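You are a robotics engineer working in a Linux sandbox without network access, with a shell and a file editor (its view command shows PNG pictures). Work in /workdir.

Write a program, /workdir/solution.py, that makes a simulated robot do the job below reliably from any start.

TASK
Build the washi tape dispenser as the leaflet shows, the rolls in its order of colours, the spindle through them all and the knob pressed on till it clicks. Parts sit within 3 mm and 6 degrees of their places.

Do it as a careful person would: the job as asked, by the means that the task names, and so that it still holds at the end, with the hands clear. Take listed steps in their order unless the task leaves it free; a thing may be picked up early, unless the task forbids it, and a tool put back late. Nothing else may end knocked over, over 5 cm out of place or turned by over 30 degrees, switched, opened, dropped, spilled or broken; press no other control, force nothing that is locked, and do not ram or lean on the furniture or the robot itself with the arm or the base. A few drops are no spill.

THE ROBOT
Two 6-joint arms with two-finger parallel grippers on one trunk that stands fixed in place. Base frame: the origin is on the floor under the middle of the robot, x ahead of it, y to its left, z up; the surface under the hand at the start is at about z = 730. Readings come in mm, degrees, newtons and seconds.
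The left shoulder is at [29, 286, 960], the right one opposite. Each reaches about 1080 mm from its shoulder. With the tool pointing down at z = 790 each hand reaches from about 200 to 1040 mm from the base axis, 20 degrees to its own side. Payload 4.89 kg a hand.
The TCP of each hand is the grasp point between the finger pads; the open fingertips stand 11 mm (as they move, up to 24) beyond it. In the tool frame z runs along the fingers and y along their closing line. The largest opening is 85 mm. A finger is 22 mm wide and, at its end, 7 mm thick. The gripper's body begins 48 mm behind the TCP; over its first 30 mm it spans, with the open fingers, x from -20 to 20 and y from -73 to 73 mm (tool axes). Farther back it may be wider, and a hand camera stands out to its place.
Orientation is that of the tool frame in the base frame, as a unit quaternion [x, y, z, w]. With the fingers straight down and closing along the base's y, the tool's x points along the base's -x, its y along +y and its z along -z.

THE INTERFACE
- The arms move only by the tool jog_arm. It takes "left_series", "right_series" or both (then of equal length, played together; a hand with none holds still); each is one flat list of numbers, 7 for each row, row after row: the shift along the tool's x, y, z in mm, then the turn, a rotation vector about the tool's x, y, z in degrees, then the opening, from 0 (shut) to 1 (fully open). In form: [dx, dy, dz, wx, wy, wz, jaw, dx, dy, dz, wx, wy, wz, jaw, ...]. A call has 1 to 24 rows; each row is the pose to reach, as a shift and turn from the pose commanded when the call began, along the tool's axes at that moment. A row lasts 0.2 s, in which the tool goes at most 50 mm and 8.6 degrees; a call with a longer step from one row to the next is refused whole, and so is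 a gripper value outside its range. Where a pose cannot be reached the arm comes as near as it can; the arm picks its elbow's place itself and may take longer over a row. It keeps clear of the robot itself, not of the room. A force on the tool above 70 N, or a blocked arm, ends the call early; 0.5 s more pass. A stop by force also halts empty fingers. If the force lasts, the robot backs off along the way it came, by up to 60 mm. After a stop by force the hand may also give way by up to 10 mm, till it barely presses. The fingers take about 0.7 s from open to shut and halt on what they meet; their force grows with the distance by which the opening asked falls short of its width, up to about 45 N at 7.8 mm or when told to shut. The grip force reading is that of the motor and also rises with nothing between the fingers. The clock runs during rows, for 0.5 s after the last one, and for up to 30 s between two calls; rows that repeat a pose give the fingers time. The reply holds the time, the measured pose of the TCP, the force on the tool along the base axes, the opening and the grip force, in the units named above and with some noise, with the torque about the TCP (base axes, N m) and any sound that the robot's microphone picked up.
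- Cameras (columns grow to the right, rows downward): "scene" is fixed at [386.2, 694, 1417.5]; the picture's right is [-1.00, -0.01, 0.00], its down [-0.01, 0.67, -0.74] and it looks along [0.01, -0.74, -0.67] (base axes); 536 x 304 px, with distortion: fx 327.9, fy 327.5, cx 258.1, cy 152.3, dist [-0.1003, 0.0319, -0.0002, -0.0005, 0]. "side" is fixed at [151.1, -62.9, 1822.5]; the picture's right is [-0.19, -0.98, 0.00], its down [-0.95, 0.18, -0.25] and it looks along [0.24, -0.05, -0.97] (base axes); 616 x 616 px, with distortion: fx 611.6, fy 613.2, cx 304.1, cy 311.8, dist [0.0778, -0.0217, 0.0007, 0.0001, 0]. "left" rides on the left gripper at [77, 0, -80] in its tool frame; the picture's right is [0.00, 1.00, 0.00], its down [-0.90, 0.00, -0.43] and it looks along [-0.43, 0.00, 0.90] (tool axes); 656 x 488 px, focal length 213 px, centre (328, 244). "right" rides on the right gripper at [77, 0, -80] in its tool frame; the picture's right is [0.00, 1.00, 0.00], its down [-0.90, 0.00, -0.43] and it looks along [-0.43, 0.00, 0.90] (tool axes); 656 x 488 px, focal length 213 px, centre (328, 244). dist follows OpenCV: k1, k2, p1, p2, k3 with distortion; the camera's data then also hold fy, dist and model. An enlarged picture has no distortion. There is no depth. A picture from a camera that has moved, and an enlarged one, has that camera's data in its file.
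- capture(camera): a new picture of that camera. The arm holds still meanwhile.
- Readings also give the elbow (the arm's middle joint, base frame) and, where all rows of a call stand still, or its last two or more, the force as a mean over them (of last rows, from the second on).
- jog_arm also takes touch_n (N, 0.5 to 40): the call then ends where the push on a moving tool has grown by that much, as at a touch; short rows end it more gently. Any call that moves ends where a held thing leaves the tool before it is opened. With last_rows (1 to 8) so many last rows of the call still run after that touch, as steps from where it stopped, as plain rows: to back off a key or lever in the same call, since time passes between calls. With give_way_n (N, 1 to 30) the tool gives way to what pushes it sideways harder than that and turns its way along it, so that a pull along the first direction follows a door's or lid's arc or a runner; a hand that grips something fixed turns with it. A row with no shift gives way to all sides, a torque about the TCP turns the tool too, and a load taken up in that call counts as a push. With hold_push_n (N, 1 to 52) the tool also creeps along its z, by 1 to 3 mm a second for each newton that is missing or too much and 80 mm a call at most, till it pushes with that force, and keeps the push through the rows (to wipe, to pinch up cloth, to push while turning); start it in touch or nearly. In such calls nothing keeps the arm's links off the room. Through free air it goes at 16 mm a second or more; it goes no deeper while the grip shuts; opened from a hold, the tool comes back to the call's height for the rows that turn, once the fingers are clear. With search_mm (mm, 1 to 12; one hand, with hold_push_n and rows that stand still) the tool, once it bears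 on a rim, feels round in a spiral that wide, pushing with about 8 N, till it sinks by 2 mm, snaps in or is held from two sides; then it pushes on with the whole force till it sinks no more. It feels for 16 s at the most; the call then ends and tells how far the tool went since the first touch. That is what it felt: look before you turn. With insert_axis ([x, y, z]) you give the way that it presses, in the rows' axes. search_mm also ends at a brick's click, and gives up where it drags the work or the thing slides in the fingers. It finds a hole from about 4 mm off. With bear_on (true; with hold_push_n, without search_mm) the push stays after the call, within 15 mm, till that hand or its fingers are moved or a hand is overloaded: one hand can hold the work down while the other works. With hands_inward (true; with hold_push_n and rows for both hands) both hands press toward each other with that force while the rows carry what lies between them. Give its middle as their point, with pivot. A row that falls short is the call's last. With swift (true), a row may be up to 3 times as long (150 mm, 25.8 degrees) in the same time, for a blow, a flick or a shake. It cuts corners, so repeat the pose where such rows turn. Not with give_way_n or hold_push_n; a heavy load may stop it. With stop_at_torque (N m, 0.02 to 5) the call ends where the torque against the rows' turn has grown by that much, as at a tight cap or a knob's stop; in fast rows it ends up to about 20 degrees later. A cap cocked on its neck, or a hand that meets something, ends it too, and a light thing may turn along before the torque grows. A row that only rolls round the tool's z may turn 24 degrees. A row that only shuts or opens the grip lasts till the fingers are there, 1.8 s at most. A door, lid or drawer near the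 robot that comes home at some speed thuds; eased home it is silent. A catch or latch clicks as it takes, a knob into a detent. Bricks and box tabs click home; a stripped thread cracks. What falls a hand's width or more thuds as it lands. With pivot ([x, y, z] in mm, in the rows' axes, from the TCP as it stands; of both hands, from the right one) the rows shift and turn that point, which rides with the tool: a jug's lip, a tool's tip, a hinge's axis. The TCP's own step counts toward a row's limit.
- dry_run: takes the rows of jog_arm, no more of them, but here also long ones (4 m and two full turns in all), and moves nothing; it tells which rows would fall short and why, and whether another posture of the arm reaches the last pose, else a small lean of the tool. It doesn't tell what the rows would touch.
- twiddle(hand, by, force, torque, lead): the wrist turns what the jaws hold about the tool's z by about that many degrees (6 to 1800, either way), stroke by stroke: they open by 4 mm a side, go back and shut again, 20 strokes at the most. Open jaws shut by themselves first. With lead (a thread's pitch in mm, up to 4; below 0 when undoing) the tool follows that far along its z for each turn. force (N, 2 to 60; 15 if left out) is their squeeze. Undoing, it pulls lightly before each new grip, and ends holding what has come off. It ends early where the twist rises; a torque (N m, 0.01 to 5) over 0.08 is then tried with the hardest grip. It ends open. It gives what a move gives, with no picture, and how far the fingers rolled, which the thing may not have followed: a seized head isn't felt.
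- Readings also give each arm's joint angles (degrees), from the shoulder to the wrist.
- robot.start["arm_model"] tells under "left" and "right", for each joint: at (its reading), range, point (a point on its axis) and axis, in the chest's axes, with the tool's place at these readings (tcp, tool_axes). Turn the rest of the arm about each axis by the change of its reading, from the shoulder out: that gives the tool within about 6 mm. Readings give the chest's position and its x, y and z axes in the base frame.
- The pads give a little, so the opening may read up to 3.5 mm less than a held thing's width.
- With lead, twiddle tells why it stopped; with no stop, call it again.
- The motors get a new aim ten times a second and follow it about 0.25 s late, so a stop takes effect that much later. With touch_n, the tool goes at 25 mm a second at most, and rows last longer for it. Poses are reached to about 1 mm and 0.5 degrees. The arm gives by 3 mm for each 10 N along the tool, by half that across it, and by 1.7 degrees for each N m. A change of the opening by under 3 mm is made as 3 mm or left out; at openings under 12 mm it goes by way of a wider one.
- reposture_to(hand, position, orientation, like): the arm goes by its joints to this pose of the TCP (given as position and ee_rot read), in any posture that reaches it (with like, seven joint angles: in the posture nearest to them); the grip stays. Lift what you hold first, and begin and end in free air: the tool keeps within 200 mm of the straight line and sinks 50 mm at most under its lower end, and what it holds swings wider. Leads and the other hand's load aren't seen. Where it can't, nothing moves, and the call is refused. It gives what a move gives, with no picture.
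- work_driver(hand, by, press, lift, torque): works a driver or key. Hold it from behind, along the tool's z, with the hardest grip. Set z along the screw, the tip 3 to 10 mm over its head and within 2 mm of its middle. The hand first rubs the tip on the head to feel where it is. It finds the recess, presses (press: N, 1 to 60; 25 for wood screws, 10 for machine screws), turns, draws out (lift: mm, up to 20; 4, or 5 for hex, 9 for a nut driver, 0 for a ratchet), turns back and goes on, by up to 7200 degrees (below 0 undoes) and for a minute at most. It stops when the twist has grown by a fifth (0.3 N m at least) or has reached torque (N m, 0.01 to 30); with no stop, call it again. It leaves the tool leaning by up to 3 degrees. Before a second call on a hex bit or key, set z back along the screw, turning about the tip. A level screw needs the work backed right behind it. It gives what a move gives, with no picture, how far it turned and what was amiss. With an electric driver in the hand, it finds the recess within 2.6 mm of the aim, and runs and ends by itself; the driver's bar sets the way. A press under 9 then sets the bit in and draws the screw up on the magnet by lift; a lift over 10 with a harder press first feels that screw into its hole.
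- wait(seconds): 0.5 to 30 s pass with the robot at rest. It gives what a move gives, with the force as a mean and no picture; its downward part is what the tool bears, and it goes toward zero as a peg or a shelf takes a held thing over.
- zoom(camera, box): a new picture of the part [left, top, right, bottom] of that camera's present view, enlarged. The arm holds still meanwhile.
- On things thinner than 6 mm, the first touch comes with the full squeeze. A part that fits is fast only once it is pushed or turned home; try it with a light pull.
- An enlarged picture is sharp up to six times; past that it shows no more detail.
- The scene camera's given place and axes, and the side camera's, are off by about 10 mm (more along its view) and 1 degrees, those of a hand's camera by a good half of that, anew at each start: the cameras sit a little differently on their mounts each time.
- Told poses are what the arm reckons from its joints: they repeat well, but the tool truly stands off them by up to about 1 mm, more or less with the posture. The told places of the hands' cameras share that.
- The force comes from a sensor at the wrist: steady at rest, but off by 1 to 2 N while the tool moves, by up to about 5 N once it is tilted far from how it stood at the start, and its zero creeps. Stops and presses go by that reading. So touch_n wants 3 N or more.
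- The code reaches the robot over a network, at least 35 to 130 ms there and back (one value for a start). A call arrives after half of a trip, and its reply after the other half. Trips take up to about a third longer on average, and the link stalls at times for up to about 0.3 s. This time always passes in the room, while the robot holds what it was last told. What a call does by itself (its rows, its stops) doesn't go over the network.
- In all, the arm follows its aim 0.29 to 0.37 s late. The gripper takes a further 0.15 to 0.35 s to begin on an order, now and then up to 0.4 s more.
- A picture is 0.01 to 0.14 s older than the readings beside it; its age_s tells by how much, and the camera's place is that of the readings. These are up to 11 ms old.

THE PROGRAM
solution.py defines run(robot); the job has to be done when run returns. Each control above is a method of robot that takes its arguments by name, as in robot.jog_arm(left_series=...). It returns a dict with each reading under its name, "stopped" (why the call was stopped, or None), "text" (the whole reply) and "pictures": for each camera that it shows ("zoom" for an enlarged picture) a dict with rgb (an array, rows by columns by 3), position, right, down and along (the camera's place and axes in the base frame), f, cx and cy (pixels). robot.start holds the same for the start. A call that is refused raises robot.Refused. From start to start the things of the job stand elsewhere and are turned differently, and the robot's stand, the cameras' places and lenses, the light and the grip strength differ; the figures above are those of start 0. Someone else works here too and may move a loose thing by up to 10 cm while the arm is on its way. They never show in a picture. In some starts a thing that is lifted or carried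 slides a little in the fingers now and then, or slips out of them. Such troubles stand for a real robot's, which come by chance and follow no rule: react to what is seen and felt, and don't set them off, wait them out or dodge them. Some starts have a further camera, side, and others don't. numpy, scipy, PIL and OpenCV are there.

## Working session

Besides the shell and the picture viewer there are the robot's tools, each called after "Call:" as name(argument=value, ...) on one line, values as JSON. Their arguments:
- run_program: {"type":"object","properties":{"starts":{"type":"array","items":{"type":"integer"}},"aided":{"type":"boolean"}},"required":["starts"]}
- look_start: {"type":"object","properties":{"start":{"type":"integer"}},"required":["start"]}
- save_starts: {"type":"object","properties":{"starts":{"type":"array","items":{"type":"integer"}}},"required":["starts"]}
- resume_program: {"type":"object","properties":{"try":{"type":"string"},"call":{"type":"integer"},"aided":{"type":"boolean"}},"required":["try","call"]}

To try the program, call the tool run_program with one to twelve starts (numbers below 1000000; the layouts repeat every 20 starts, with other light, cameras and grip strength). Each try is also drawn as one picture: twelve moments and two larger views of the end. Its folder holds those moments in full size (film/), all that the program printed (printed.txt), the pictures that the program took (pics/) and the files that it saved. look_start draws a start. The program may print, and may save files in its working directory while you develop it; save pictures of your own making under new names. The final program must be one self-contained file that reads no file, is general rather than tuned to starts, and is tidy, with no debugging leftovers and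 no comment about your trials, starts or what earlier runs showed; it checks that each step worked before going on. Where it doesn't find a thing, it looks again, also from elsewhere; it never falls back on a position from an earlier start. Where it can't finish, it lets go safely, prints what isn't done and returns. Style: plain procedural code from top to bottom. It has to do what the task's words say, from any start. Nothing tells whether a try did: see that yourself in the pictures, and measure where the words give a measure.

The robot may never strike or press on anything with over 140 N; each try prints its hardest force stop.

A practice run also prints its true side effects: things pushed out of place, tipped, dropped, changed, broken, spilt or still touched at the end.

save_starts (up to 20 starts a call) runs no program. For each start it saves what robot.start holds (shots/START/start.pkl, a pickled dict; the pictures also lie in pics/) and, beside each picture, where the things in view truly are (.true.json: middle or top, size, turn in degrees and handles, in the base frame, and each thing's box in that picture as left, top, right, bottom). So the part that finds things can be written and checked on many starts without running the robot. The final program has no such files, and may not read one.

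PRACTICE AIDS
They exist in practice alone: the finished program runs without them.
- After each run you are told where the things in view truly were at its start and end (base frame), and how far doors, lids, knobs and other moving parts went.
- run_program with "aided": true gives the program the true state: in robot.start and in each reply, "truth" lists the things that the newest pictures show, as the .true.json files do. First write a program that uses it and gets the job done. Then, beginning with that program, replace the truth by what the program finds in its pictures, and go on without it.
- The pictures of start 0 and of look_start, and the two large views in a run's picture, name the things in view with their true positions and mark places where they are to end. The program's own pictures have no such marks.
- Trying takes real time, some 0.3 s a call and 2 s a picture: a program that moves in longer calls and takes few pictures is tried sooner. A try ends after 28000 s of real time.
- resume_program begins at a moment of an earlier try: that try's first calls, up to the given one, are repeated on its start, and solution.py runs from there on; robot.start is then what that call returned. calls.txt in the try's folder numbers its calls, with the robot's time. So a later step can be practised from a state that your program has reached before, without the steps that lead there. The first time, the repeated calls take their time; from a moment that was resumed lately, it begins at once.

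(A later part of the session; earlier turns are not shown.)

```bash
cd /workdir; grep -h "review {'left" runs/02[5-9]_*/trace.txt | python3 -c "
import sys,numpy as np
R=[eval(l.split('review')[1]) for l in sys.stdin]
for k in R[0]: print(k,np.sort([r[k] for r in R])[:12])
"; grep -h "review {'spindle" runs/02[5-9]_*/trace.txt | python3 -c "
import sys,numpy as np
R=[eval(l.split('review')[1]) for l in sys.stdin]
for k in R[0]: print(k,np.sort([r[k] for r in R])[:12])
"; cat dev/p6_find.py
```

```text
left cheek [0.32 0.35 0.35 0.35 0.37 0.38 0.39 0.4  0.4  0.4  0.4  0.4 ]
right cheek [0.77 0.79 0.79 0.81 0.81 0.81 0.82 0.83 0.83 0.83 0.83 0.84]
pink [0.45 0.47 0.49 0.49 0.5  0.51 0.51 0.51 0.51 0.51 0.54 0.54]
orange [0.01 0.54 0.54 0.56 0.56 0.56 0.56 0.56 0.57 0.58 0.58 0.58]
yellow [0.56 0.57 0.59 0.61 0.61 0.62 0.63 0.63 0.64 0.65 0.66 0.66]
green [0.15 0.49 0.54 0.54 0.55 0.55 0.55 0.56 0.56 0.56 0.56 0.57]
teal [0.55 0.58 0.59 0.59 0.6  0.61 0.61 0.62 0.63 0.67 0.69 0.69]
blue [0.14 0.17 0.63 0.64 0.65 0.67 0.68 0.7  0.72 0.73 0.73 0.73]
purple [0.44 0.46 0.46 0.49 0.49 0.5  0.5  0.5  0.5  0.51 0.52 0.52]
spindle [0.33 0.35 0.35 0.35 0.36 0.36 0.39 0.4  0.4  0.41 0.42 0.43]
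knob [0.76 0.8  0.81 0.83 0.85 0.85 0.86 0.88 0.89 0.89 0.92 0.92]
rail [0.74 0.78 0.78 0.8  0.83 0.86 0.87 0.94 0.96 0.96 0.96 0.97]
bar [0.93 0.96 0.96 0.97 0.98 0.99 0.99 1.   1.   1.   1.   1.  ]
# ---------------------------------------------------------------- finding parts

CELL = 2.0
RESTS = {  # how a part can lie: its turn, the height of its origin, and the yaws to try
    'roll': [(np.eye(4), 7.5, [0]), (turn('x', 90), 21.5, range(0, 180, 15))],
    'knob': [(np.eye(4), 8, [0]), (turn('x', 90), 17, range(0, 180, 15))],
    'rail': [(np.eye(4), 6, range(0, 180, 3))],
    'spindle': [(turn('x', -90), 17, range(0, 360, 5))],
    'cheek': [(np.eye(4), 33.5, range(0, 180, 6)), (turn('x', 90), 4, range(0, 360, 12))]}
WIDE, NARROW = [6, 4, 2.5, 1.5, 1.2, 1], [1.5, 1.2, 1, 1]


def others(name):
    """The shapes and poses of everything else that may hide a part."""
    things = [(shape_of(other), pose) for other, pose in where.items() if other not in (name, 'board')]
    return things + [(shape_of(held), tool(hand) @ grip) for hand, (held, grip) in load.items() if held != name]


def footprints(shape, rest):
    """For each colour of a shape, where it shows from straight above."""
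    span = np.arange(-1, 1.001, 1 / (shape['radius'] // CELL + 8)) * (shape['radius'] // CELL + 8) * CELL
    grid = carry(inverse(rest), np.stack(np.meshgrid(span, span, np.arange(-34, 25, 3.0), indexing='ij'), -1))
    masks = {}
    for piece in shape['prisms']:
        masks[piece['colour']] = masks.get(piece['colour'], 0) | (gap([piece], grid) < 0).any(2)
    return {colour: mask.astype(np.uint8) for colour, mask in masks.items()}


def cheek_holders():
    """The poses of the cheeks in the two holders that are fixed to the board."""
    return [where['board'] @ shift(x, 220, 33.5) @ turn('z', 90) for x in (5, -75)]


def guesses(view, name, centre, reach):
    """The likeliest poses of a part in an area, from the pattern of its colours."""
    shape, found = shape_of(name), []
    xs, ys = (np.arange(c - r - shape['radius'], c + r + shape['radius'], CELL) for c, r in zip(centre, reach))
    for rest, height, yaws in RESTS[kind(name)]:
        masks = footprints(shape, rest)
        main = max(masks, key=lambda colour: masks[colour].sum())
        border = cv2.dilate(masks[main], np.ones((11, 11))) - cv2.dilate(masks[main], np.ones((5, 5)))
        kernels = {colour: mask / mask.sum() * (1.0 if colour == main else 0.3) for colour, mask in masks.items()}
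        kernels[main] = kernels[main] - 0.8 * border / border.sum()
        maps = {colour: np.multiply(*from_above(view, likeness(view, colour), xs, ys, MAT_Z + height + 4)) for colour in masks}
        size = len(border)
        scores = np.array([sum(cv2.filter2D(maps[colour], -1, cv2.warpAffine(
            kernel, cv2.getRotationMatrix2D((size // 2, size // 2), yaw, 1), (size, size)), borderType=cv2.BORDER_CONSTANT)
            for colour, kernel in kernels.items()) for yaw in yaws])
        best = scores.max(0)
        if main == 'white':
            best *= floor_height(np.dstack([*np.meshgrid(xs, ys, indexing='ij'), 0 * best]) + 0.0) == MAT_Z
        for _ in range(3):
            row, column = np.unravel_index(best.argmax(), best.shape)
            point = np.array([xs[row], ys[column], 0])
            pose = shift(*point + UP * (floor_height(point) + height)) @ turn('z', yaws[scores[:, row, column].argmax()]) @ rest
            found.append((best[row, column], pose))
            cv2.circle(best, (column, row), int(shape['radius'] / CELL / 2) + 5, 0, -1)
    holders = [pose for pose in cheek_holders() if kind(name) == 'cheek' and (np.abs(pose[:2, 3] - centre) < reach).all()]
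    return holders + [pose for score, pose in sorted(found, key=lambda item: -item[0])[:4] if score > 0.2]


def match(views, name, pose):
    return np.mean([agreement(view, shape_of(name), pose, others(name)) for view in views])


def variants(name, pose):
    """Other ways in which a part may lie that look much the same from above: rolled over, or tipped."""
    found = []
    if kind(name) == 'rail' and not near_seat(name, pose):
        found += [pose @ turn('y', angle) for angle in either_way(30, 60) + [90]]
    if kind(name) in ('roll', 'knob') or name in handled:
        found += [placed(turn('z', yaw) @ turn('x', 18) @ turn('z', -yaw) @ pose, pose[:3, 3]) for yaw in range(0, 360, 60)]
    return found


def lifted(view, pose, height):
    """The pose that looks the same in a picture but lies higher."""
    sight = view['pose'][:3, 3] - pose[:3, 3]
    return shift(*sight * height / sight[2]) @ pose


def refine(views, name, guess, thorough=True):
    """The pose of a part at rest near a guess, and how well it matches."""
    shape, blockers = shape_of(name), others(name)
    tilt = 2 if kind(name) in ('cheek', 'spindle') and name not in handled else 8
    trials = [(guess, [4, 4, 0.5, 0.3, 0.3, 6], WIDE), (guess, [1.5, 1.5, 1, 1, 1, 1], NARROW),
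              (guess, [5, 5, 5, tilt, tilt, 6], [10] + WIDE)]
    fits = [fit(views, shape, start, doubt, reaches, blockers, np.eye(4)) for start, doubt, reaches in trials]
    scores = [match(views, name, pose) * weight for pose, weight in zip(fits, (1, 1, 0.96))]
    if thorough and (max(scores) < 0.8 or kind(name) == 'rail'):
        for start in variants(name, fits[np.argmax(scores)]):
            reaches = WIDE[1:] if len(views) == 1 else [14, 10] + WIDE
            fits.append(fit(views, shape, start, [4, 4, 4, tilt, tilt, 4], reaches, blockers, np.eye(4)))
            scores.append(match(views, name, fits[-1]) * 0.92)
    pose = fits[np.argmax(scores)]
    points = carry(pose, shape['edges'][:, 0])
    buried = (floor_height(points, -3) - 1 - points[:, 2]).max()
    return lifted(views[0], pose, max(0, buried)), max(scores)


def plausibility(name, pose):
    """Less than 1 for a rare way of lying, and for a place that proved wrong, is taken up or is in mid-air.

    The white table along the mat's edge looks much like a standing cheek, and the tins and reels farther out like rolls.
    """
    if name in handled and near_seat(name, pose):
        return 1.0
    room = clearance(carry(pose, shape_of(name)['faces'][::7, :1]), [name])
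    wrong = any(name == other and length(pose[:3, 3] - place[:3, 3]) < shape_of(name)['radius'] for other, place in mistaken)
    twin = any(length(pose[:3, 3] - where[other][:3, 3]) < 12 for other in ORDER if other in where and other != name)
    at_edge = kind(name) == 'cheek' and abs(pose[2, 1]) < 0.7 and floor_height(pose[:3, 3], -25) < MAT_Z
    far_out = floor_height(pose[:3, 3], 70) < MAT_Z
    if name in handled:
        odd = 0.75 ** (room.min() > 5 and pose[2, 3] > fallen(name, pose)[2, 3] + 3)
    elif kind(name) == 'cheek':
        odd = 0.6 ** all(length((pose - holder)[:3, 3]) > 8 for holder in cheek_holders())
    else:
        odd = 0.6 ** (kind(name) in ('roll', 'knob') and abs(pose[2, 2]) < 0.6) * 0.6 ** (np.mean(room < -1) > 0.04)
    return odd * 0.7 ** wrong * 0.3 ** twin * 0.5 ** at_edge * 0.55 ** far_out


def seek(view, name, centre, reach):
    """The best match for a part in an area. One that has been picked up may have fallen onto the dispenser."""
    found = [(None, 0.0)]
    for guess in guesses(view, name, centre, reach):
        beside = np.abs(carry(inverse(where['base']), guess[:3, 3])[:2]) - [50, 98]
        for height in (0, 18, 36, 54) if name in handled and beside.max() < 25 else [0]:
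            pose, score = refine([view], name, lifted(view, guess, height), thorough=False)
            found.append((pose, score * plausibility(name, pose)))
        if max(score for _, score in found) > 0.6:
            break
    return max(found, key=lambda item: item[1])


def usual_hand(name):
    return 'right' if kind(name) in ('roll', 'spindle') else 'left'


def hands_for(name, point):
    """Both hands, the one that is better placed for a part first."""
    usual = 'left' if name in ROLLS and near_seat(name, shift(*point)) else usual_hand(name)
    above = shift(*point + 60 * UP) @ down()
    return sorted(SIDE, key=lambda hand: awkwardness(hand, above) + 150 * (hand != usual))


def look_down(hands, point, height, yaws=(0, 45, -45, 90, -90)):
    """Brings the camera of the first hand that can get there over a point."""
    for hand in hands:
        make_room(hand)
        if view_from_above(hand, point, height, yaws):
            return hand
    raise Trouble('neither hand can look there')


def focus(name):
    """The middle and the radius of what there is to see of a part: of a spindle that is in, only the head."""
    if name == 'spindle' and near_seat(name, where[name]):
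        return carry(where[name], [0, 0, -90]), 25
    return where[name][:3, 3], shape_of(name)['radius']


def close_look(hand, name):
    point, radius = focus(name)
    return photo(hand, around(point, radius + 30, 10))


def survey():
    """Notes where the loose parts lie, from three pictures along the board."""
    views = {y: photo(look_down([hand, OTHER[hand]], on_board(-40, y), 310, [0]))
             for hand, y in (('left', 270), ('left', 0), ('right', -270))}
    for name in sorted(ORDER, key=lambda name: -shape_of(name)['radius']):
        pose, score = max((seek(view, name, on_board(20, y)[:2], (220, 230)) for y, view in views.items()), key=lambda item: item[1])
        print('  survey', name, round(score, 2), None if pose is None else pose[:3, 3].round())  # DBG
        if score > 0.15:
            where[name] = pose


def inspect(name):
    """A close picture of where a part is thought to be. A bar in its notches is seen aslant, to show if it is down."""
    point, _ = focus(name)
    if kind(name) == 'rail' and near_seat(name, where[name]):
        hand = look_down(hands_for(name, point), point + [110 if point[0] < 480 else -110, 0, 0], 180, [90, -90])
    else:
        hand = look_down(hands_for(name, point), point, 200)
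    return close_look(hand, name)


def facing_like(pose, before):
    """A knob's outline is the same either way round. It is taken to face up or, on its rim, as it did before."""
    return pose if pose[:3, 2] @ (before[:3, 2] + 2 * UP) > 0 else pose @ turn('x', 180)


def confirm(name, least):
    """Measures a part where it is thought to be, or near there. Gives the picture, or None if it is not there."""
    for _ in range(3):
        view, (point, radius) = inspect(name), focus(name)
        found = [refine([view], name, where[name])]
        if not near_seat(name, where[name]) and (name in handled or found[0][1] < 0.7):
            nearby, _ = seek(view, name, point[:2], [max(40, radius)] * 2)
            found += [] if nearby is None else [refine([view], name, nearby)]
        pose, score = max(((pose, score * plausibility(name, pose)) for pose, score in found), key=lambda item: item[1])
        where[name] = facing_like(pose, where[name]) if name == 'knob' else pose
        note('confirm', name, where[name], score)  # DBG
        if score < 0.2 or length(focus(name)[0] - point) < 25:
            break
    if near_seat(name, where[name]):
        least = 0.2 if kind(name) == 'roll' else 0.3
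    if score > least:
        return view
    del where[name]


def locate(name):
    """Finds a part, wherever it has got to, and gives a close picture of it."""
    stations = [on_board(x, y) for x in (-60, 70) for y in (0, 260, -260)] + [on_board(0, 450), on_board(0, -430)]
    if name in where:
        last = np.r_[where[name][:2, 3], MAT_Z]
        stations = [last] + sorted(stations, key=lambda point: length(point - last))
        if view := confirm(name, 0.4):
            return view
    for point in stations:
        view = photo(look_down(hands_for(name, point), point, 290))
        pose, score = seek(view, name, point[:2], (220, 230))
        if score > 0.12:
            where[name] = pose
            if view := confirm(name, 0.35):
                return view
    raise Trouble('the %s is nowhere to be seen' % name)
```

```bash
cd /workdir; for d in 027_start14 027_start15 029_start1; do echo == $d; grep -n -B14 -A8 "rail does not go" runs/$d/trace.txt | cut -c1-150 | grep -v "base\b" ; done
```

```text
== 027_start14
169-  lower rail -1.0 [ 0.7 -0.3  4.3] [-0.1  0.1  0.5]
170-  held rail 0.89 [-0.  -1.5 -0.2] [-0.6 -0.2 23.9] [-0.7  0.3 23.8]
172-  lower rail 2.0 [-0.4 -0.7  4.5] [-0.3  0.1  1.5]
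173-  held rail 0.90 [ 0.  -1.6 -0.2] [-0.9 -0.1 24.6] [-0.6 -0.2 23.9]
175-  lower rail -2.0 [-0.1 -0.2  4.1] [-0.3  0.4  0.7]
176-  held rail 0.93 [ 0.  -1.9  0.1] [-1.1  0.1 25.3] [-0.9 -0.1 24.6]
178-  lower rail 3.0 [-0.2  0.3  9.2] [-0.5  0.1  0.9]
179-  held rail 0.84 [ 0.  -3.4 -0. ] [-2.1 -0.1 26.1] [-1.1  0.1 25.3]
181-  lower rail -3.0 [-0.2  0.3  3.2] [-0.1  0.8  1.2]
182:818 s: the rail does not go into its place
183-  confirm rail 0.94 [ 483.8 -247.8  744. ] tilt 0 [-0.2  1.2 -0. ] t830 v92 c562
184-  seated? rail [[60.8, -98.2, 0.0], [-99.2, -258.0, 0.0]] 0
185-  hover rail 0.90 [ 483.8 -247.7  743.9] tilt 0 [-0.2  1.3 -0.1] t835 v93 c565
186-  seated? rail [[60.8, -98.2, 0.0], [-99.3, -258.0, 0.0]] 0
187-  took rail left 9.9 [ 0.5 -0.4  0.5 -0.2  0.  -0.2] tilt 0
188-  bar width 9.9
189-  held rail 0.84 [-0.   0.8  0.2] [ 0.3 -0.1 21.5] [ 0.5  0.  22. ]
== 027_start15
171-  lower rail -1.0 [0.3 0.2 2.8] [-0.4  0.1  1.9]
172-  held rail 0.87 [-0.  -0.7  0. ] [ 0.2 -0.3 22. ] [-0.3  0.1 21.2]
174-  lower rail 2.0 [-0.   0.3  8. ] [-0.1  1.2  0.7]
175-  held rail 0.87 [ 0.  -2.2  0. ] [-0.8  0.1 22.6] [ 0.2 -0.3 22. ]
177-  lower rail -2.0 [ 0.1 -0.3  5.5] [-0.2  0.5  1.4]
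178-  held rail 0.88 [-0.   1.8  0.1] [-0.4  0.  22.7] [-0.8  0.1 22.6]
180-  lower rail 3.0 [ 0.6 -0.2 10.1] [0.1 1.  0.3]
181-  held rail 0.88 [ 0.  -0.8 -0.1] [-0.4  0.1 23. ] [-0.4  0.  22.7]
183-  lower rail -3.0 [ 0.4 -0.3  4.1] [-0.7  0.9  1.9]
184:848 s: the rail does not go into its place
185-  confirm rail 0.90 [ 466.9 -299.   744. ] tilt 0 [0.9 0.  0. ] t859 v91 c564
186-  seated? rail [[69.1, -172.2, 0.0], [67.1, -172.2, 0.0]] 0
187-  hover rail 0.49 [ 466.9 -298.9  743.8] tilt 0 [ 0.9  0.1 -0.2] t864 v92 c567
188-  seated? rail [[69.0, -172.2, 0.0], [67.1, -172.2, 0.0]] 0
189-  took rail left 10.0 [ 0.   0.1 -0.6  0.1  0.1  0.1] tilt 0
190-  bar width 10.0
191-  held rail 0.84 [0.  0.1 0.1] [ 0.   0.1 20.6] [ 0.  -0.  20.9]
== 029_start1
158-  lower rail -1.0 [ 0.2 -0.4  3.2] [ 0.  -0.6  0.1]
159-  held rail 0.70 [ 0.   1.3 -0. ] [ 0.1  0.5 21.6] [ 0.3  0.4 21.6]
161-  lower rail 2.0 [-0.1 -0.8  3.2] [ 0.1  0.  -0.8]
162-  held rail 0.70 [ 0.   0.4 -0.2] [ 0.4  0.3 21. ] [ 0.1  0.5 21.6]
164-  lower rail -2.0 [-0.  -0.   5.1] [ 0.4 -0.2  0. ]
165-  held rail 0.73 [-0.  -0.2 -0. ] [ 0.3  0.1 20.4] [ 0.4  0.3 21. ]
167-  lower rail 3.0 [ 0.   0.1 10.4] [ 0.1 -1.5  0.3]
168-  held rail 0.70 [ 0.   1.  -0.2] [ 0.6  0.2 20.3] [ 0.3  0.1 20.4]
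170-  lower rail -3.0 [-0.4 -0.2  7.4] [ 0.  -0.8 -0.2]
171:865 s: the rail does not go into its place
172-  bar width 10.0
173-  held rail 0.87 [ 0.1 -1.9 -0.2] [-0.6 -0.1 20.4] [ 0.6  0.2 20.3]
175-  lower rail 0 [-0.1 -0.3 -0.3] [ 1.1 -1.3  0.9]
176-  confirm rail 0.72 [847.8  30.3 791.1] tilt 2 [-0.2  0.3 -0.9] t886 v90 c553
177-  seated? rail [[-0.1, 0.5, 0.0], [-0.5, 0.4, 0.0]] 0
178-  confirm bar 0.92 [937.6 229.1 750. ] tilt 5 [-0.4  0.1 -1. ] t889 v91 c556
179-  hover bar 0.92 [937.6 229.1 750. ] tilt 5 [-0.4  0.1 -1. ] t893 v92 c559
```

```bash
cd /workdir; for d in 027_start14 027_start15 029_start1; do echo == $d; grep -n -A14 "took rail" runs/$d/trace.txt | cut -c1-150 | head -16; done; for d in runs/02[6-9]_*; do echo $d $(grep -E "  lower (rail|bar)" $d/trace.txt | sed 's/\[ */[/' | awk '{printf "%s(%s):%s ", $2,$3,$6}'); done
```

```text
== 027_start14
157:  took rail left 9.9 [-0.1  0.6  0.4 -0.1  0.3 -0.2] tilt 4
158-DROP rail [616.6, 281.3, 775.6] c509
159-749 s: the left arm was stopped
160-  bar width 9.9
161-  held rail 0.84 [ 0.  -0.6 -0. ] [-0.5  0.1 22.4] [-0.1  0.  21.9]
162-  base [ 0.1 -0.4  0.4  0.   0.  -0.1] 0.80
163-  lower rail 0 [-0.  -0.1  5.1] [0.2 0.4 0.7]
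164-  held rail 0.89 [ 0.  -1.9 -0. ] [-0.3  0.3 23.2] [-0.5  0.1 22.4]
165-  base [ 0.3 -0.1  0.5  0.   0.  -0. ] 0.78
166-  lower rail 1.0 [-0.1 -0.6  4.6] [-0.3  0.4  0.9]
167-  held rail 0.90 [ 0.  -1.6 -0. ] [-0.7  0.3 23.8] [-0.3  0.3 23.2]
168-  base [ 0.1 -0.3  0.6  0.   0.  -0. ] 0.69
169-  lower rail -1.0 [ 0.7 -0.3  4.3] [-0.1  0.1  0.5]
170-  held rail 0.89 [-0.  -1.5 -0.2] [-0.6 -0.2 23.9] [-0.7  0.3 23.8]
171-  base [ 0.  -0.3  0.6  0.   0.  -0. ] 0.78
--
== 027_start15
149:  took rail left 10.0 [-0.2 -0.2  0.6 -0.  -0.2  0.1] tilt 5
150-DROP rail [503.7, 124.4, 799.6] c489
151-748 s: the rail slipped out of the fingers
152-  confirm rail 0.77 [526.5 122.3 748.9] tilt 5 [ 0.5 -1.7  4.9] t749 v80 c492
153-  seated? rail [[119.2, 238.0, 0.0], [128.6, 238.5, 0.0]] 0
154-  hover rail 0.58 [527.1 124.5 744.1] tilt 7 [1.1 0.5 0.1] t754 v81 c495
155-  seated? rail [[119.4, 239.7, 0.0], [128.6, 239.4, 0.0]] 0
156-763 s: the fingers did not get hold of the rail
157-  confirm rail 0.87 [527.  124.8 743.8] tilt 0 [ 1.   0.8 -0.2] t765 v82 c503
158-  seated? rail [[124.6, 239.4, 0.0], [133.8, 239.1, 0.0]] 0
159-  hover rail 0.51 [526.8 125.  743.3] tilt 0 [ 0.8  1.  -0.7] t769 v83 c506
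160-  seated? rail [[124.5, 239.5, 0.0], [133.6, 239.2, 0.0]] 0
161:  took rail left 10.8 [-0.3 -0.1  0.2 -0.2 -0.1  0.1] tilt 18
162-  bar width 10.5
163-  held rail 0.77 [-0.   1.9  0.1] [-1.1  0.3 19.1] [-0.3  0.  25.7]
164-  base [-0.1 -1.   0.7  0.   0.  -0.3] 0.76
== 029_start1
148:  took rail left 10.0 [-0.1  0.7  0.4 -0.2  0.3  0.1] tilt 3
149-  bar width 10.0
150-  held rail 0.69 [0.  0.7 0.1] [ 0.2  0.2 21.9] [-0.1 -0.  21.9]
151-  base [-0.2  0.   0.4 -0.   0.   0.1] 0.58
152-  lower rail 0 [0.2 0.3 4.3] [ 0.6 -0.5  0.3]
153-  held rail 0.69 [0.  0.5 0.2] [ 0.   0.3 21.6] [ 0.2  0.2 21.9]
154-  base [-0.4 -0.4 -0.   0.   0.   0.1] 0.63
155-  lower rail 1.0 [ 0.  -0.2  3.8] [-0.1  0.  -1. ]
156-  held rail 0.69 [-0.   0.8  0. ] [ 0.3  0.4 21.6] [ 0.   0.3 21.6]
157-  base [-0.3 -0.3  0.2  0.   0.   0.1] 0.67
158-  lower rail -1.0 [ 0.2 -0.4  3.2] [ 0.  -0.6  0.1]
159-  held rail 0.70 [ 0.   1.3 -0. ] [ 0.1  0.5 21.6] [ 0.3  0.4 21.6]
160-  base [-0.6 -0.2  0.1 -0.   0.   0.2] 0.61
161-  lower rail 2.0 [-0.1 -0.8  3.2] [ 0.1  0.  -0.8]
162-  held rail 0.70 [ 0.   0.4 -0.2] [ 0.4  0.3 21. ] [ 0.1  0.5 21.6]
runs/026_start60 rail(0):0.8] bar(0):1.5]
runs/026_start61 rail(0):-0.1] bar(0):-0.1]
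runs/026_start62 rail(0):-2.6] bar(0):-0.7]
runs/026_start63 rail(0):-0.1] bar(0):-0.4]
runs/026_start64 rail(0):-1.4] bar(0):-1.2]
runs/026_start66 rail(0):-1.2] bar(0):0.3]
runs/026_start67 rail(0):-1.3] bar(0):-0.2]
runs/026_start69 rail(0):-0.5] bar(0):0.
runs/026_start73
runs/026_start75 rail(0):-1.6] bar(0):-2.5]
runs/026_start78 rail(0):-0.5] bar(0):-0.2]
runs/026_start79 rail(0):-1.4] bar(0):-1.4]
runs/027_start1 rail(0):6.4] rail(1.0):0. bar(0):-0.7]
runs/027_start12 rail(0):-0.4] rail(0):-0.1] bar(0):0.4]
runs/027_start13 rail(0):-1.9] bar(0):3.6] bar(1.0):2.6] bar(-1.0):1.7]
runs/027_start14 rail(0):5.1] rail(1.0):4.6] rail(-1.0):4.3] rail(2.0):4.5] rail(-2.0):4.1] rail(3.0):9.2] rail(-3.0):3.2] rail(0):-0.3] bar(0):-1.9]
runs/027_start15 rail(0):5.4] rail(1.0):8.6] rail(-1.0):2.8] rail(2.0):8. rail(-2.0):5.5] rail(3.0):10.1] rail(-3.0):4.1] rail(0):-0.2] bar(0):-2.
runs/027_start17
runs/027_start19
runs/027_start5 rail(0):-1.3] bar(0):-0.9]
runs/027_start6 rail(0):-0.6] bar(0):-2.6]
runs/027_start8
runs/028_start1
runs/028_start17 rail(0):0.8] bar(0):-2.7]
runs/028_start19 rail(0):-2.2] bar(0):-1.
runs/028_start3
runs/028_start6
runs/028_start9
runs/029_start1 rail(0):4.3] rail(1.0):3.8] rail(-1.0):3.2] rail(2.0):3.2] rail(-2.0):5.1] rail(3.0):10.4] rail(-3.0):7.4] rail(0):-0.3] bar(0):-1.5]
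runs/029_start17 rail(0):-1.2] bar(0):-1.4]
runs/029_start19 rail(0):-2.8] bar(0):-1.6]
runs/029_start3 rail(0):-0.3] bar(0):-1.5]
runs/029_start6 rail(0):-0.4] bar(0):-1.2]
runs/029_start8
```

```bash
cd /workdir; cat dev/p1_shapes.py
```

```text
"""Builds the washi tape dispenser: cheeks, rolls, spindle, knob, back rail and front bar.

Lengths are mm and angles degrees. A pose is a 4 x 4 matrix in the robot's base frame.
Every part is found in the hand cameras' pictures by fitting a model of its shape.
"""
import itertools

import cv2
import numpy as np
from scipy.ndimage import gaussian_filter1d
from scipy.optimize import least_squares
from scipy.spatial.transform import Rotation

# ---------------------------------------------------------------- poses

UP = np.array([0.0, 0.0, 1.0])


def either_way(*sizes):
    """Each size with both signs."""
    return [sign * size for size in sizes for sign in ((1, -1) if size else (1,))]


def shift(x=0.0, y=0.0, z=0.0):
    pose = np.eye(4)
    pose[:3, 3] = x, y, z
    return pose


def twist(step):
    """The pose for a shift and a rotation vector."""
    pose = shift(*step[:3])
    pose[:3, :3] = Rotation.from_rotvec(step[3:], degrees=True).as_matrix()
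    return pose


def untwist(pose):
    return np.r_[pose[:3, 3], Rotation.from_matrix(pose[:3, :3]).as_rotvec(degrees=True)]


def turn(axis, angle):
    return twist(np.eye(6)[3 + 'xyz'.index(axis)] * angle)


def inverse(pose):
    return np.linalg.inv(pose)


def carry(pose, points):
    return np.asarray(points, float) @ pose[:3, :3].T + pose[:3, 3]


def placed(pose, point):
    """The same orientation at another point."""
    return shift(*(point - pose[:3, 3])) @ pose


def raised(pose, height):
    return shift(z=height) @ pose


def length(vectors):
    return np.linalg.norm(vectors, axis=-1)


def angle_between(a, b):
    return np.degrees(np.arctan2(length(np.cross(a, b)), np.dot(a, b)))


def swing(a, b):
    """The smallest turn that takes direction a to direction b."""
    axis = np.cross(a, b)
    return twist(np.r_[0, 0, 0, axis / max(length(axis), 1e-9) * angle_between(a, b)])


def heading(vector):
    return np.degrees(np.arctan2(vector[1], vector[0]))


def down(yaw=0.0, lean=0.0):
    """Fingers downward. At yaw 0 the camera is on the robot's side; a lean raises the camera."""
    return turn('z', yaw) @ turn('y', 180 + lean)


def tilt_of(pose):
    """How far the fingers are from pointing straight down."""
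    return angle_between(pose[:3, 2], -UP)


# ---------------------------------------------------------------- shapes

MAP_SCALE = 4
MAP_BORDER = 25


def ring(radius):
    angles = np.linspace(0, 2 * np.pi, 48, endpoint=False)
    return radius * np.c_[np.cos(angles), np.sin(angles)]


def box(u0, u1, v0, v1):
    return np.array([(u0, v0), (u1, v0), (u1, v1), (u0, v1)], float)


def mirrored(half):
    """An outline from its right half, listed from the bottom up."""
    return np.vstack([half, np.array(half)[::-1] * [-1, 1]])


def prism(colour, axis, low, high, outline, *holes):
    """An anticlockwise outline with holes, drawn out along an axis, with a map of distances to it."""
    loops = [np.array(outline, float)] + [hole[::-1] for hole in holes]
    origin = loops[0].min(0) - MAP_BORDER
    width, height = ((np.ptp(loops[0], axis=0) + 2 * MAP_BORDER) * MAP_SCALE).astype(int)
    mask = np.zeros((height, width), np.uint8)
    for index, loop in enumerate(loops):
        cv2.fillPoly(mask, [np.round((loop - origin) * MAP_SCALE).astype(np.int32)], int(index == 0))
    distance = cv2.distanceTransform(1 - mask, cv2.DIST_L2, 5) - cv2.distanceTransform(mask, cv2.DIST_L2, 5)
    order = {'x': [1, 2, 0], 'y': [0, 2, 1], 'z': [0, 1, 2]}[axis]
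    return dict(colour=colour, order=order, low=low, high=high, loops=loops, origin=origin, map=distance / MAP_SCALE)


def gap(prisms, points):
    """The distance of points from a solid, below zero inside; it is capped far from the solid."""
    nearest = np.full(points.shape[:-1], float(MAP_BORDER))
    for piece in prisms:
        u, v, w = (points[..., index] for index in piece['order'])
        rows, columns = piece['map'].shape
        across = piece['map'][((v - piece['origin'][1]) * MAP_SCALE + 0.5).clip(0, rows - 1).astype(int),
                              ((u - piece['origin'][0]) * MAP_SCALE + 0.5).clip(0, columns - 1).astype(int)]
        nearest = np.minimum(nearest, np.maximum(across, np.maximum(piece['low'] - w, w - piece['high'])))
    return nearest


def spread(low, high, spacing):
    count = max(1, round((high - low) / spacing))
    return low + (np.arange(count) + 0.5) * (high - low) / count


def solid(spacing, *prisms):
    """A shape made of prisms, with samples on its edges and on its faces.

    An edge sample is a point, the edge's direction and the normals of the two faces that meet there.
    A face sample is a point and its normal. Each sample has the colour of its prism.
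    """
    edges, faces, edge_colours, face_colours = [], [], [], []
    for piece in prisms:
        low, high, own_edges, own_faces = piece['low'], piece['high'], [], []
        for loop in piece['loops']:
            sides = np.roll(loop, -1, 0) - loop
            along = np.c_[sides / length(sides)[:, None], np.zeros(len(loop))]
            outward = np.cross(along, UP)
            for i, corner in enumerate(loop):
                for w in spread(low, high, spacing):
                    own_edges.append([(*corner, w), UP, outward[i - 1], outward[i]])
                for s in spread(0, length(sides[i]), spacing):
                    point = corner + s * along[i, :2]
                    own_edges += [[(*point, low), along[i], outward[i], -UP], [(*point, high), along[i], outward[i], UP]]
                    own_faces += [[(*point, w), outward[i]] for w in spread(low, high, spacing)]
        (u0, v0), (u1, v1) = piece['loops'][0].min(0), piece['loops'][0].max(0)
        for point in itertools.product(spread(u0, u1, spacing), spread(v0, v1, spacing)):
            if piece['map'][tuple(((point - piece['origin']) * MAP_SCALE).astype(int)[::-1])] < -0.6:
                own_faces += [[(*point, low), -UP], [(*point, high), UP]]
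        back = np.argsort(piece['order'])
        edges.append(np.array(own_edges)[..., back])
        faces.append(np.array(own_faces).reshape(-1, 2, 3)[..., back])
        edge_colours += [piece['colour']] * len(own_edges)
        face_colours += [piece['colour']] * len(own_faces)
    edges, faces = np.vstack(edges), np.vstack(faces)
    point, _, first, second = edges.transpose(1, 0, 2)
    bare_edges = gap(prisms, point + 0.6 * (first + second)) > 0
    bare_faces = gap(prisms, faces[:, 0] + 0.8 * faces[:, 1]) > 0
    seam = (gap(prisms, point + 0.7 * (first - second)) < 0) & (np.abs((first * second).sum(1)) < 0.1)
    return dict(prisms=list(prisms), radius=length(point).max(), edges=edges[bare_edges], faces=faces[bare_faces],
                seam=seam[bare_edges], edge_colours=np.array(edge_colours)[bare_edges],
                face_colours=np.array(face_colours)[bare_faces])


def roll_shape(colour):
    return solid(2.5, prism(colour, 'z', -7.5, 7.5, ring(21.5), ring(16.9)),
                 prism('wood', 'z', -7.5, 7.5, ring(16.9), ring(15.4)))


def bar_shape(colour):
    return solid(3, prism(colour, 'z', -6, 6, mirrored([(8, -87.5), (8, -82.5), (5, -82.5), (5, 82.5), (8, 82.5), (8, 87.5)])))


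MAT_Z, TABLE_Z = 738.0, 730.0
MAT_CENTRE, MAT_HALF = np.array([20.0, 0.0]), np.array([160.0, 400.0])
AXIS_HEIGHT, SLOT_Y, POCKET_PITCH, NOTCH_X, BAR_HEIGHT = 41.0, 76.5, 19.2, 33.0, 54.0
ROLLS = ('pink', 'orange', 'yellow', 'green', 'teal', 'blue', 'purple')

SHAPES = {colour: roll_shape(colour) for colour in ROLLS}
SHAPES['rail'], SHAPES['bar'] = bar_shape('brown'), bar_shape('gold')
SHAPES['knob'] = solid(2.5, prism('red', 'z', -8, 8, ring(17)))
SHAPES['spindle'] = solid(4, prism('red', 'z', -91, -77.6, ring(17)), prism('wood', 'z', -77.6, 81.5, ring(12)),
                          prism('wood', 'z', 81.5, 92.6, ring(6)))
CHEEK = mirrored([(26, 0), (28, 2), (28, 10), (44, 10), (44, 50), (39.7, 50), (38.5, 48.8), (38.5, 40), (27.5, 40),
                  (27.5, 48.8), (26.3, 50), (20, 50), (12, 57)]) - [0, 33.5]
SHAPES['cheek'] = solid(3, prism('white', 'y', -4, 4, CHEEK, ring(13)))
SHAPES['base'] = solid(
    4, prism('wood', 'z', 0, 17.2, mirrored([(44, -98), (48.2, -96.2), (50, -92), (50, 92), (48.2, 96.2), (44, 98)]),
             box(-28.5, 28.5, -81, -72), box(-28.5, 28.5, 72, 81)),
    prism('wood', 'y', -68, 68, mirrored([(22.3, 15), (22.3, 28), (19.6, 28), (4.2, 17.2)])),
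    *[prism('wood', 'y', y - 1.2, y + 1.2, box(-19, 19, 16, 26.7)) for y in POCKET_PITCH * np.arange(-3.5, 4)])
SHAPES['blocks'] = solid(4, *[
    prism('wood', 'z', 0, 9, (np.array([(51, 74), (59, 74), (59, 108), (25, 108), (25, 100), (51, 100)]) * [x, y])[::x * y])
    for x in (-1, 1) for y in (-1, 1)])
SHAPES['board'] = solid(4, *SHAPES['base']['prisms'], *SHAPES['blocks']['prisms'])
SHAPES['frame'] = solid(3, *SHAPES['base']['prisms'],
                        *[prism('white', 'y', y - 4, y + 4, CHEEK + [0, AXIS_HEIGHT]) for y in (-SLOT_Y, SLOT_Y)])

FINGER = [prism('black', 'x', -11, 11, [(0, -75), (34, -75), (34, -46), (15, -22), (7, -8), (7, 0), (0, 0)]),
          prism('black', 'x', -20, 20, [(0, -75), (30, -75), (30, -46), (6, -46)])]
PALM = solid(14, prism('black', 'x', -20, 20, box(-73, 73, -78, -42)), prism('black', 'z', -300, -78, box(-45, 45, -45, 45)),
             prism('black', 'y', -22, 22, [(45, -112), (106, -112), (106, -92), (96, -71), (45, -71)]))
FINGER_POINTS = solid(7, *FINGER)['edges'][:, 0]


def tip_reach(width):
    """How far the fingertips stand beyond the TCP at an opening."""
    return np.interp(width, [0, 20, 43, 60, 85], [24, 23.7, 22, 19, 11])


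def finger_poses(width):
    return [turn('z', yaw) @ shift(0, width / 2, tip_reach(width)) for yaw in (0, 180)]


def hand_points(width):
    return np.vstack([PALM['edges'][:, 0]] + [carry(pose, FINGER_POINTS) for pose in finger_poses(width)])
```

```bash
cd /workdir; cat dev/p2_motion.py; cat /tmp/extra.py
```

```text
# ---------------------------------------------------------------- what is known

SIDE = {'left': 1, 'right': -1}
OTHER = {'left': 'right', 'right': 'left'}
ORDER = ('left cheek', 'right cheek', *ROLLS, 'spindle', 'knob', 'rail', 'bar')
PARK_Y = {'left': 430.0, 'right': -360.0}   # where each hand waits along the board while the other works
TIME_LIMIT = 2400.0                         # no new attempt is begun after this time
MOST_TILT = 68.0                            # a hand that leans more brings its wrist too near the table
COMPLIANCE = np.array([0.15, 0.15, 0.3])    # mm that a hand gives for each newton, along the tool's axes

robot = None      # the interface
reading = {}      # the newest readings
aim = {}          # hand -> the pose last commanded
opening = {}      # hand -> the opening last commanded
mount = {}        # hand -> the correction of its camera's place
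load = {}         # hand -> (name, pose in the tool frame) of the part that it holds
where = {}        # name -> pose of a part at rest; also 'board' and 'base'
mistaken = []     # names and poses that a second look did not bear out
failed = {}       # name -> tool poses of the grasps that failed on it
unloaded = {}     # hand -> its force reading before it touched anything
handled = {}      # name -> when a part was last picked up; such a part may lie any way up
heard = set()     # the sounds since the knob was picked up
done = set()      # the parts that have been seen in their places


class Trouble(Exception):
    """A step did not go as planned; the job is taken up again after a new look."""


def kind(name):
    return 'roll' if name in ROLLS else 'rail' if name == 'bar' else name.split()[-1]


def shape_of(name):
    return SHAPES[name.split()[-1]]


def tool(hand):
    pose = shift(*reading[hand + '_position'])
    pose[:3, :3] = Rotation.from_quat(reading[hand + '_ee_rot']).as_matrix()
    return pose


def force(hand):
    return np.array(reading[hand + '_wrist_force'], float)


def on_board(x=0.0, y=0.0, z=0.0):
    return carry(where['board'], [x, y, z])


def seat(name):
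    """Where a part belongs."""
    if kind(name) == 'cheek':
        return where['base'] @ shift(0, SLOT_Y * SIDE[name.split()[0]], AXIS_HEIGHT)
    if kind(name) == 'roll':
        return where['base'] @ shift(0, POCKET_PITCH * (3 - ROLLS.index(name)), AXIS_HEIGHT) @ turn('x', 90)
    if kind(name) == 'rail':
        return where['base'] @ shift(NOTCH_X if name == 'rail' else -NOTCH_X, 0, BAR_HEIGHT)
    return where['base'] @ shift(0, {'spindle': -3.5, 'knob': 87.5}[name], AXIS_HEIGHT - 0.5) @ turn('x', -90)


def near_seat(name, pose):
    """Whether a part is in or close to its place; the spindle may stand out along its axis."""
    offset = (pose - seat(name))[:3, 3] * [1, 0.1 if name == 'spindle' else 1, 1]
    return length(offset) < 12


WALL_Y = -610.0
FIXTURES = (SHAPES['blocks']['prisms']
            + [prism('wood', 'z', 0, 12, box(x - 10, x + 10, 196, 244)) for x in (-75, 5)]
            + [prism('wood', 'z', 0, 12, box(116, 144, y - 5.5, y + 5.5)) for y in (-39.5, 58.5)]
            + [prism('wood', 'z', 0, 7, box(78, 152, y - 3, y + 3)) for y in (195, 295)])


def floor_height(points, margin=1):
    """The height of the mat or the table under points, with the mat taken as wider by a margin."""
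    local = carry(inverse(where['board']), points)
    return np.where((np.abs(local[..., :2] - MAT_CENTRE) < MAT_HALF + margin).all(-1), MAT_Z, TABLE_Z)


def fallen(name, pose):
    """The pose in which a part has dropped straight down onto the mat or the table."""
    points = carry(pose, shape_of(name)['edges'][:, 0])
    return raised(pose, (floor_height(points) - points[:, 2]).max())


def clearance(points, ignore=()):
    """For each set of points, the least distance to the leaflet, the wall, the board's fittings and the parts."""
    local = carry(inverse(where['board']), points)
    x, y, z = local[..., 0], local[..., 1], local[..., 2]
    leaflet = np.maximum.reduce([195 + 0.36 * z - x, np.abs(y) - 275, z - 265])
    room = np.minimum.reduce([leaflet, y - WALL_Y, gap(FIXTURES, local)])
    for name, pose in where.items():
        if name != 'board' and name not in ignore:
            near = length(points - pose[:3, 3]) < shape_of(name)['radius'] + MAP_BORDER
            room[near] = np.minimum(room[near], gap(shape_of(name)['prisms'], carry(inverse(pose), points[near])))
    return room.min(-1)


# ---------------------------------------------------------------- moving


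def rows_for(hand, poses):
    """A hand's rows for a path. Past half a turn the rotation vector grows on instead of flipping."""
    rows, turned = [], np.zeros(3)
    for pose in poses:
        step = untwist(inverse(aim[hand]) @ pose)
        turned = min(step[3:], step[3:] * (1 - 360 / max(length(step[3:]), 1)), key=lambda vector: length(vector - turned))
        rows += [*step[:3], *turned, opening[hand] / 85]
    return {hand + '_series': [float(value) for value in rows]}


def play(paths, **options):
    """One call of the arms, with a list of poses for each hand that moves. Tells whether they got to the end."""
    series = {key: rows for hand in paths for key, rows in rows_for(hand, paths[hand]).items()}
    reading.update(robot.jog_arm(**series, **options))
    heard.update(sound for sound in ('snap', 'click') if sound in reading['text'])
    arrived = not reading['stopped'] and 'out of reach' not in reading['text']
    for hand, poses in paths.items():
        if arrived:
            aim[hand] = poses[-1]
        elif "row's line" in reading['text']:
            way, gone = (poses[-1] - aim[hand])[:3, 3], (tool(hand) - aim[hand])[:3, 3]
            aim[hand] = placed(poses[0], aim[hand][:3, 3] + way * (gone @ way) / (way @ way + 1e-9))
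        else:
            aim[hand] = tool(hand)
    for hand in SIDE.keys() - paths.keys():
        if not arrived:
            aim[hand] = placed(aim[hand], tool(hand)[:3, 3])
    for hand, (name, grip) in list(load.items()):
        if reading[hand + '_width'] < opening[hand] + 1.2:
            del load[hand]
            where[name] = fallen(name, tool(hand) @ grip)
            raise Trouble('the %s slipped out of the fingers' % name)
    return arrived


def jog(hand, poses, **options):
    """Follows a path of any length. The rows are relative, so the aim is kept true by the readings."""
    for first in range(0, len(poses), 20):
        start = aim[hand]
        if not play({hand: poses[first:first + 20]}, **options):
            return False
        far = length((aim[hand] - start)[:3, 3]) > 100
        error = untwist(inverse(aim[hand]) @ tool(hand))
        aim[hand] = aim[hand] @ twist(error * np.repeat([0.9 if far else 0.5, 0.25], 3))
    return True


def between(start, goal, count):
    """Poses from start to goal: the tool's axis swings the short way while the tool spins about it."""
    tilt = untwist(swing(start[:3, 2], goal[:3, 2]))
    spin = untwist(inverse(twist(tilt) @ start) @ goal)[5]
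    return [placed(twist(tilt * t) @ start @ turn('z', spin * t), start[:3, 3] * (1 - t) + goal[:3, 3] * t)
            for t in np.arange(1, count + 1) / count]


def line(start, goal, stride=40.0):
    step = untwist(inverse(start) @ goal)
    return between(start, goal, int(max(length(step[:3]) / stride, length(step[3:]) / 7)) + 1)


def move(hand, goal, stride=40.0):
    """Moves straight through free air."""
    if not jog(hand, line(aim[hand], goal, stride)):
        raise Trouble('the %s arm was stopped' % hand)


def feel(hand, goal, touch=4.0, stride=4.0):
    """Moves straight until something is touched. Gives the way that was left."""
    if jog(hand, line(aim[hand], goal, stride), touch_n=touch):
        return 0.0
    return length(goal[:3, 3] - tool(hand)[:3, 3])


def set_jaws(hand, width):
    opening[hand] = width
    play({hand: [aim[hand]]})
    return reading[hand + '_width']


def wrist_offset(hand, pose):
    """The level vector from the arm's first axis to its wrist."""
    return carry(pose, [0, 0, -242])[:2] - [60, 420 * SIDE[hand]]


def arm_plane(hand, pose):
    """The turn of the upright plane in which the arm bends, and how far out in it the wrist is."""
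    offset = wrist_offset(hand, pose)
    radius = max(length(offset), 135)
    return turn('z', heading(offset) + SIDE[hand] * np.degrees(np.arcsin(134 / radius))), np.sqrt(radius ** 2 - 134 ** 2)


def wrist_turn(hand, pose):
    """The angle of the arm's last joint."""
    return heading(np.cross(arm_plane(hand, pose)[0][:3, 1], pose[:3, 2]) @ pose[:3, :3])


def wall_room(hand, pose):
    """How far the end of the forearm stays from the wall."""
    plane, out = arm_plane(hand, pose)
    end = carry(plane, [out - 100 * abs(pose[2, 2]), 0, 0]) + [60, 420 * SIDE[hand], MAT_Z]
    return carry(inverse(where['board']), end)[1] - WALL_Y - 65


def lane_room(hand, pose):
    """How much farther a hand may go toward the side where the other one waits."""
    y = carry(inverse(where['board']) @ pose, [[0, 0, 0], [0, 0, -242]])[:, 1]
    return (SIDE[hand] * (y - PARK_Y[OTHER[hand]])).min() - 210


def awkwardness(hand, pose):
    """A cost that grows near the wall, the shoulders, the other hand, and the limits of reach and of the last joint."""
    radius, turned = length(wrist_offset(hand, pose)), abs(wrist_turn(hand, pose))
    excess = [320 - radius, 2 * (280 - radius), radius - 870, 2 * (radius - 910), turned - 120, 5 * (turned - 160),
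              2 * (400 - length(wrist_offset(OTHER[hand], pose))), 25 - wall_room(hand, pose), -10 * lane_room(hand, pose)]
    return np.maximum(excess, 0).sum()


def effort(hand, pose):
    return awkwardness(hand, pose) + 0.08 * abs(wrist_turn(hand, pose) - wrist_turn(hand, aim[hand]))


def reachable(hand, poses):
    if max(tilt_of(pose) for pose in poses) > max(MOST_TILT, tilt_of(aim[hand]) + 1):
        return False
    for room in [wall_room] if OTHER[hand] in load else [wall_room, lane_room]:
        if min(room(hand, pose) for pose in poses) < min(0, room(hand, aim[hand]) - 1):
            return False
    picks = np.unique(np.linspace(0, len(poses) - 1, 24).round().astype(int))
    return 'fall short' not in robot.dry_run(**rows_for(hand, [poses[i] for i in picks]))['text']


def swept_points(hand, poses):
    points = hand_points(max(opening[hand], reading[hand + '_width']))
    if hand in load:
        name, grip = load[hand]
        points = np.vstack([points, carry(grip, shape_of(name)['edges'][::9, 0])])
    return np.array([carry(pose, points) for pose in poses])


def crossing(hand, start, goal):
    """A level path that keeps away from the arm's own axis and turns the last joint evenly."""
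    least = min(330, length(wrist_offset(hand, start)), length(wrist_offset(hand, goal)))
    count = len(line(start, goal))
    while count < 100:
        poses = []
        turns = np.linspace(wrist_turn(hand, start), wrist_turn(hand, goal), count + 1)[1:]
        for pose, turned in zip(between(start, goal, count), turns):
            offset = wrist_offset(hand, pose)
            pose = shift(*offset * max(0, least / length(offset) - 1)) @ pose
            poses.append(pose @ turn('z', wrist_turn(hand, pose) - turned))
        steps = np.array([untwist(inverse(a) @ b) for a, b in zip([start] + poses, poses)])
        if length(steps[:, :3]).max() < 45 and length(steps[:, 3:]).max() < 8.4:
            return poses
        count += 1 + count // 5
    raise Trouble('the %s arm found no smooth way' % hand)


def withdrawn(hand, pose, rise):
    """A pose higher up. Near the limit of its reach the hand also draws in."""
    offset = wrist_offset(hand, pose)
    return shift(*offset / length(offset) * -np.clip(length(offset) - 860, 0, rise / 2), rise) @ pose


def travel(hand, goal, then=()):
    """Goes up, across and down to a pose, as low as is safe. Where it can't, it stays and says so."""
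    start = aim[hand]
    if tilt_of(goal) > MOST_TILT:
        return False
    for height in max(start[2, 3], goal[2, 3]) + np.array([0, 20, 40, 70, 110, 170, 260]):
        above_start, above_goal = withdrawn(hand, start, height - start[2, 3]), raised(goal, height - goal[2, 3])
        across = crossing(hand, above_start, above_goal)
        points = swept_points(hand, across)
        if points[..., 2].min() > MAT_Z + 24 and clearance(points).min() > 10:
            path = line(start, above_start) * bool(height > start[2, 3] + 1) + across
            path += line(above_goal, goal, 25) * bool(height > goal[2, 3] + 1)
            if not reachable(hand, path + list(then)):
                return False
            if not jog(hand, path):
                raise Trouble('the %s arm was stopped on its way' % hand)
            return True
    return False


def go(hand, goal, then=()):
    if not travel(hand, goal, then):
        raise Trouble('the %s arm found no way' % hand)


def park(hand):
    x, y, _ = on_board(-110, PARK_Y[hand])
    rest = shift(max(x, 420), y, 930) @ down()
    if length(aim[hand][:3, 3] - rest[:3, 3]) > 5:
        go(hand, rest)


def make_room(hand):
    if OTHER[hand] not in load:
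        park(OTHER[hand])


FAULTS={'knob':.6,'roll':.03}; SEED=7
_uh = usual_hand
def usual_hand(n):
    return 'left' if n in ROLLS and n not in handled else _uh(n)
```

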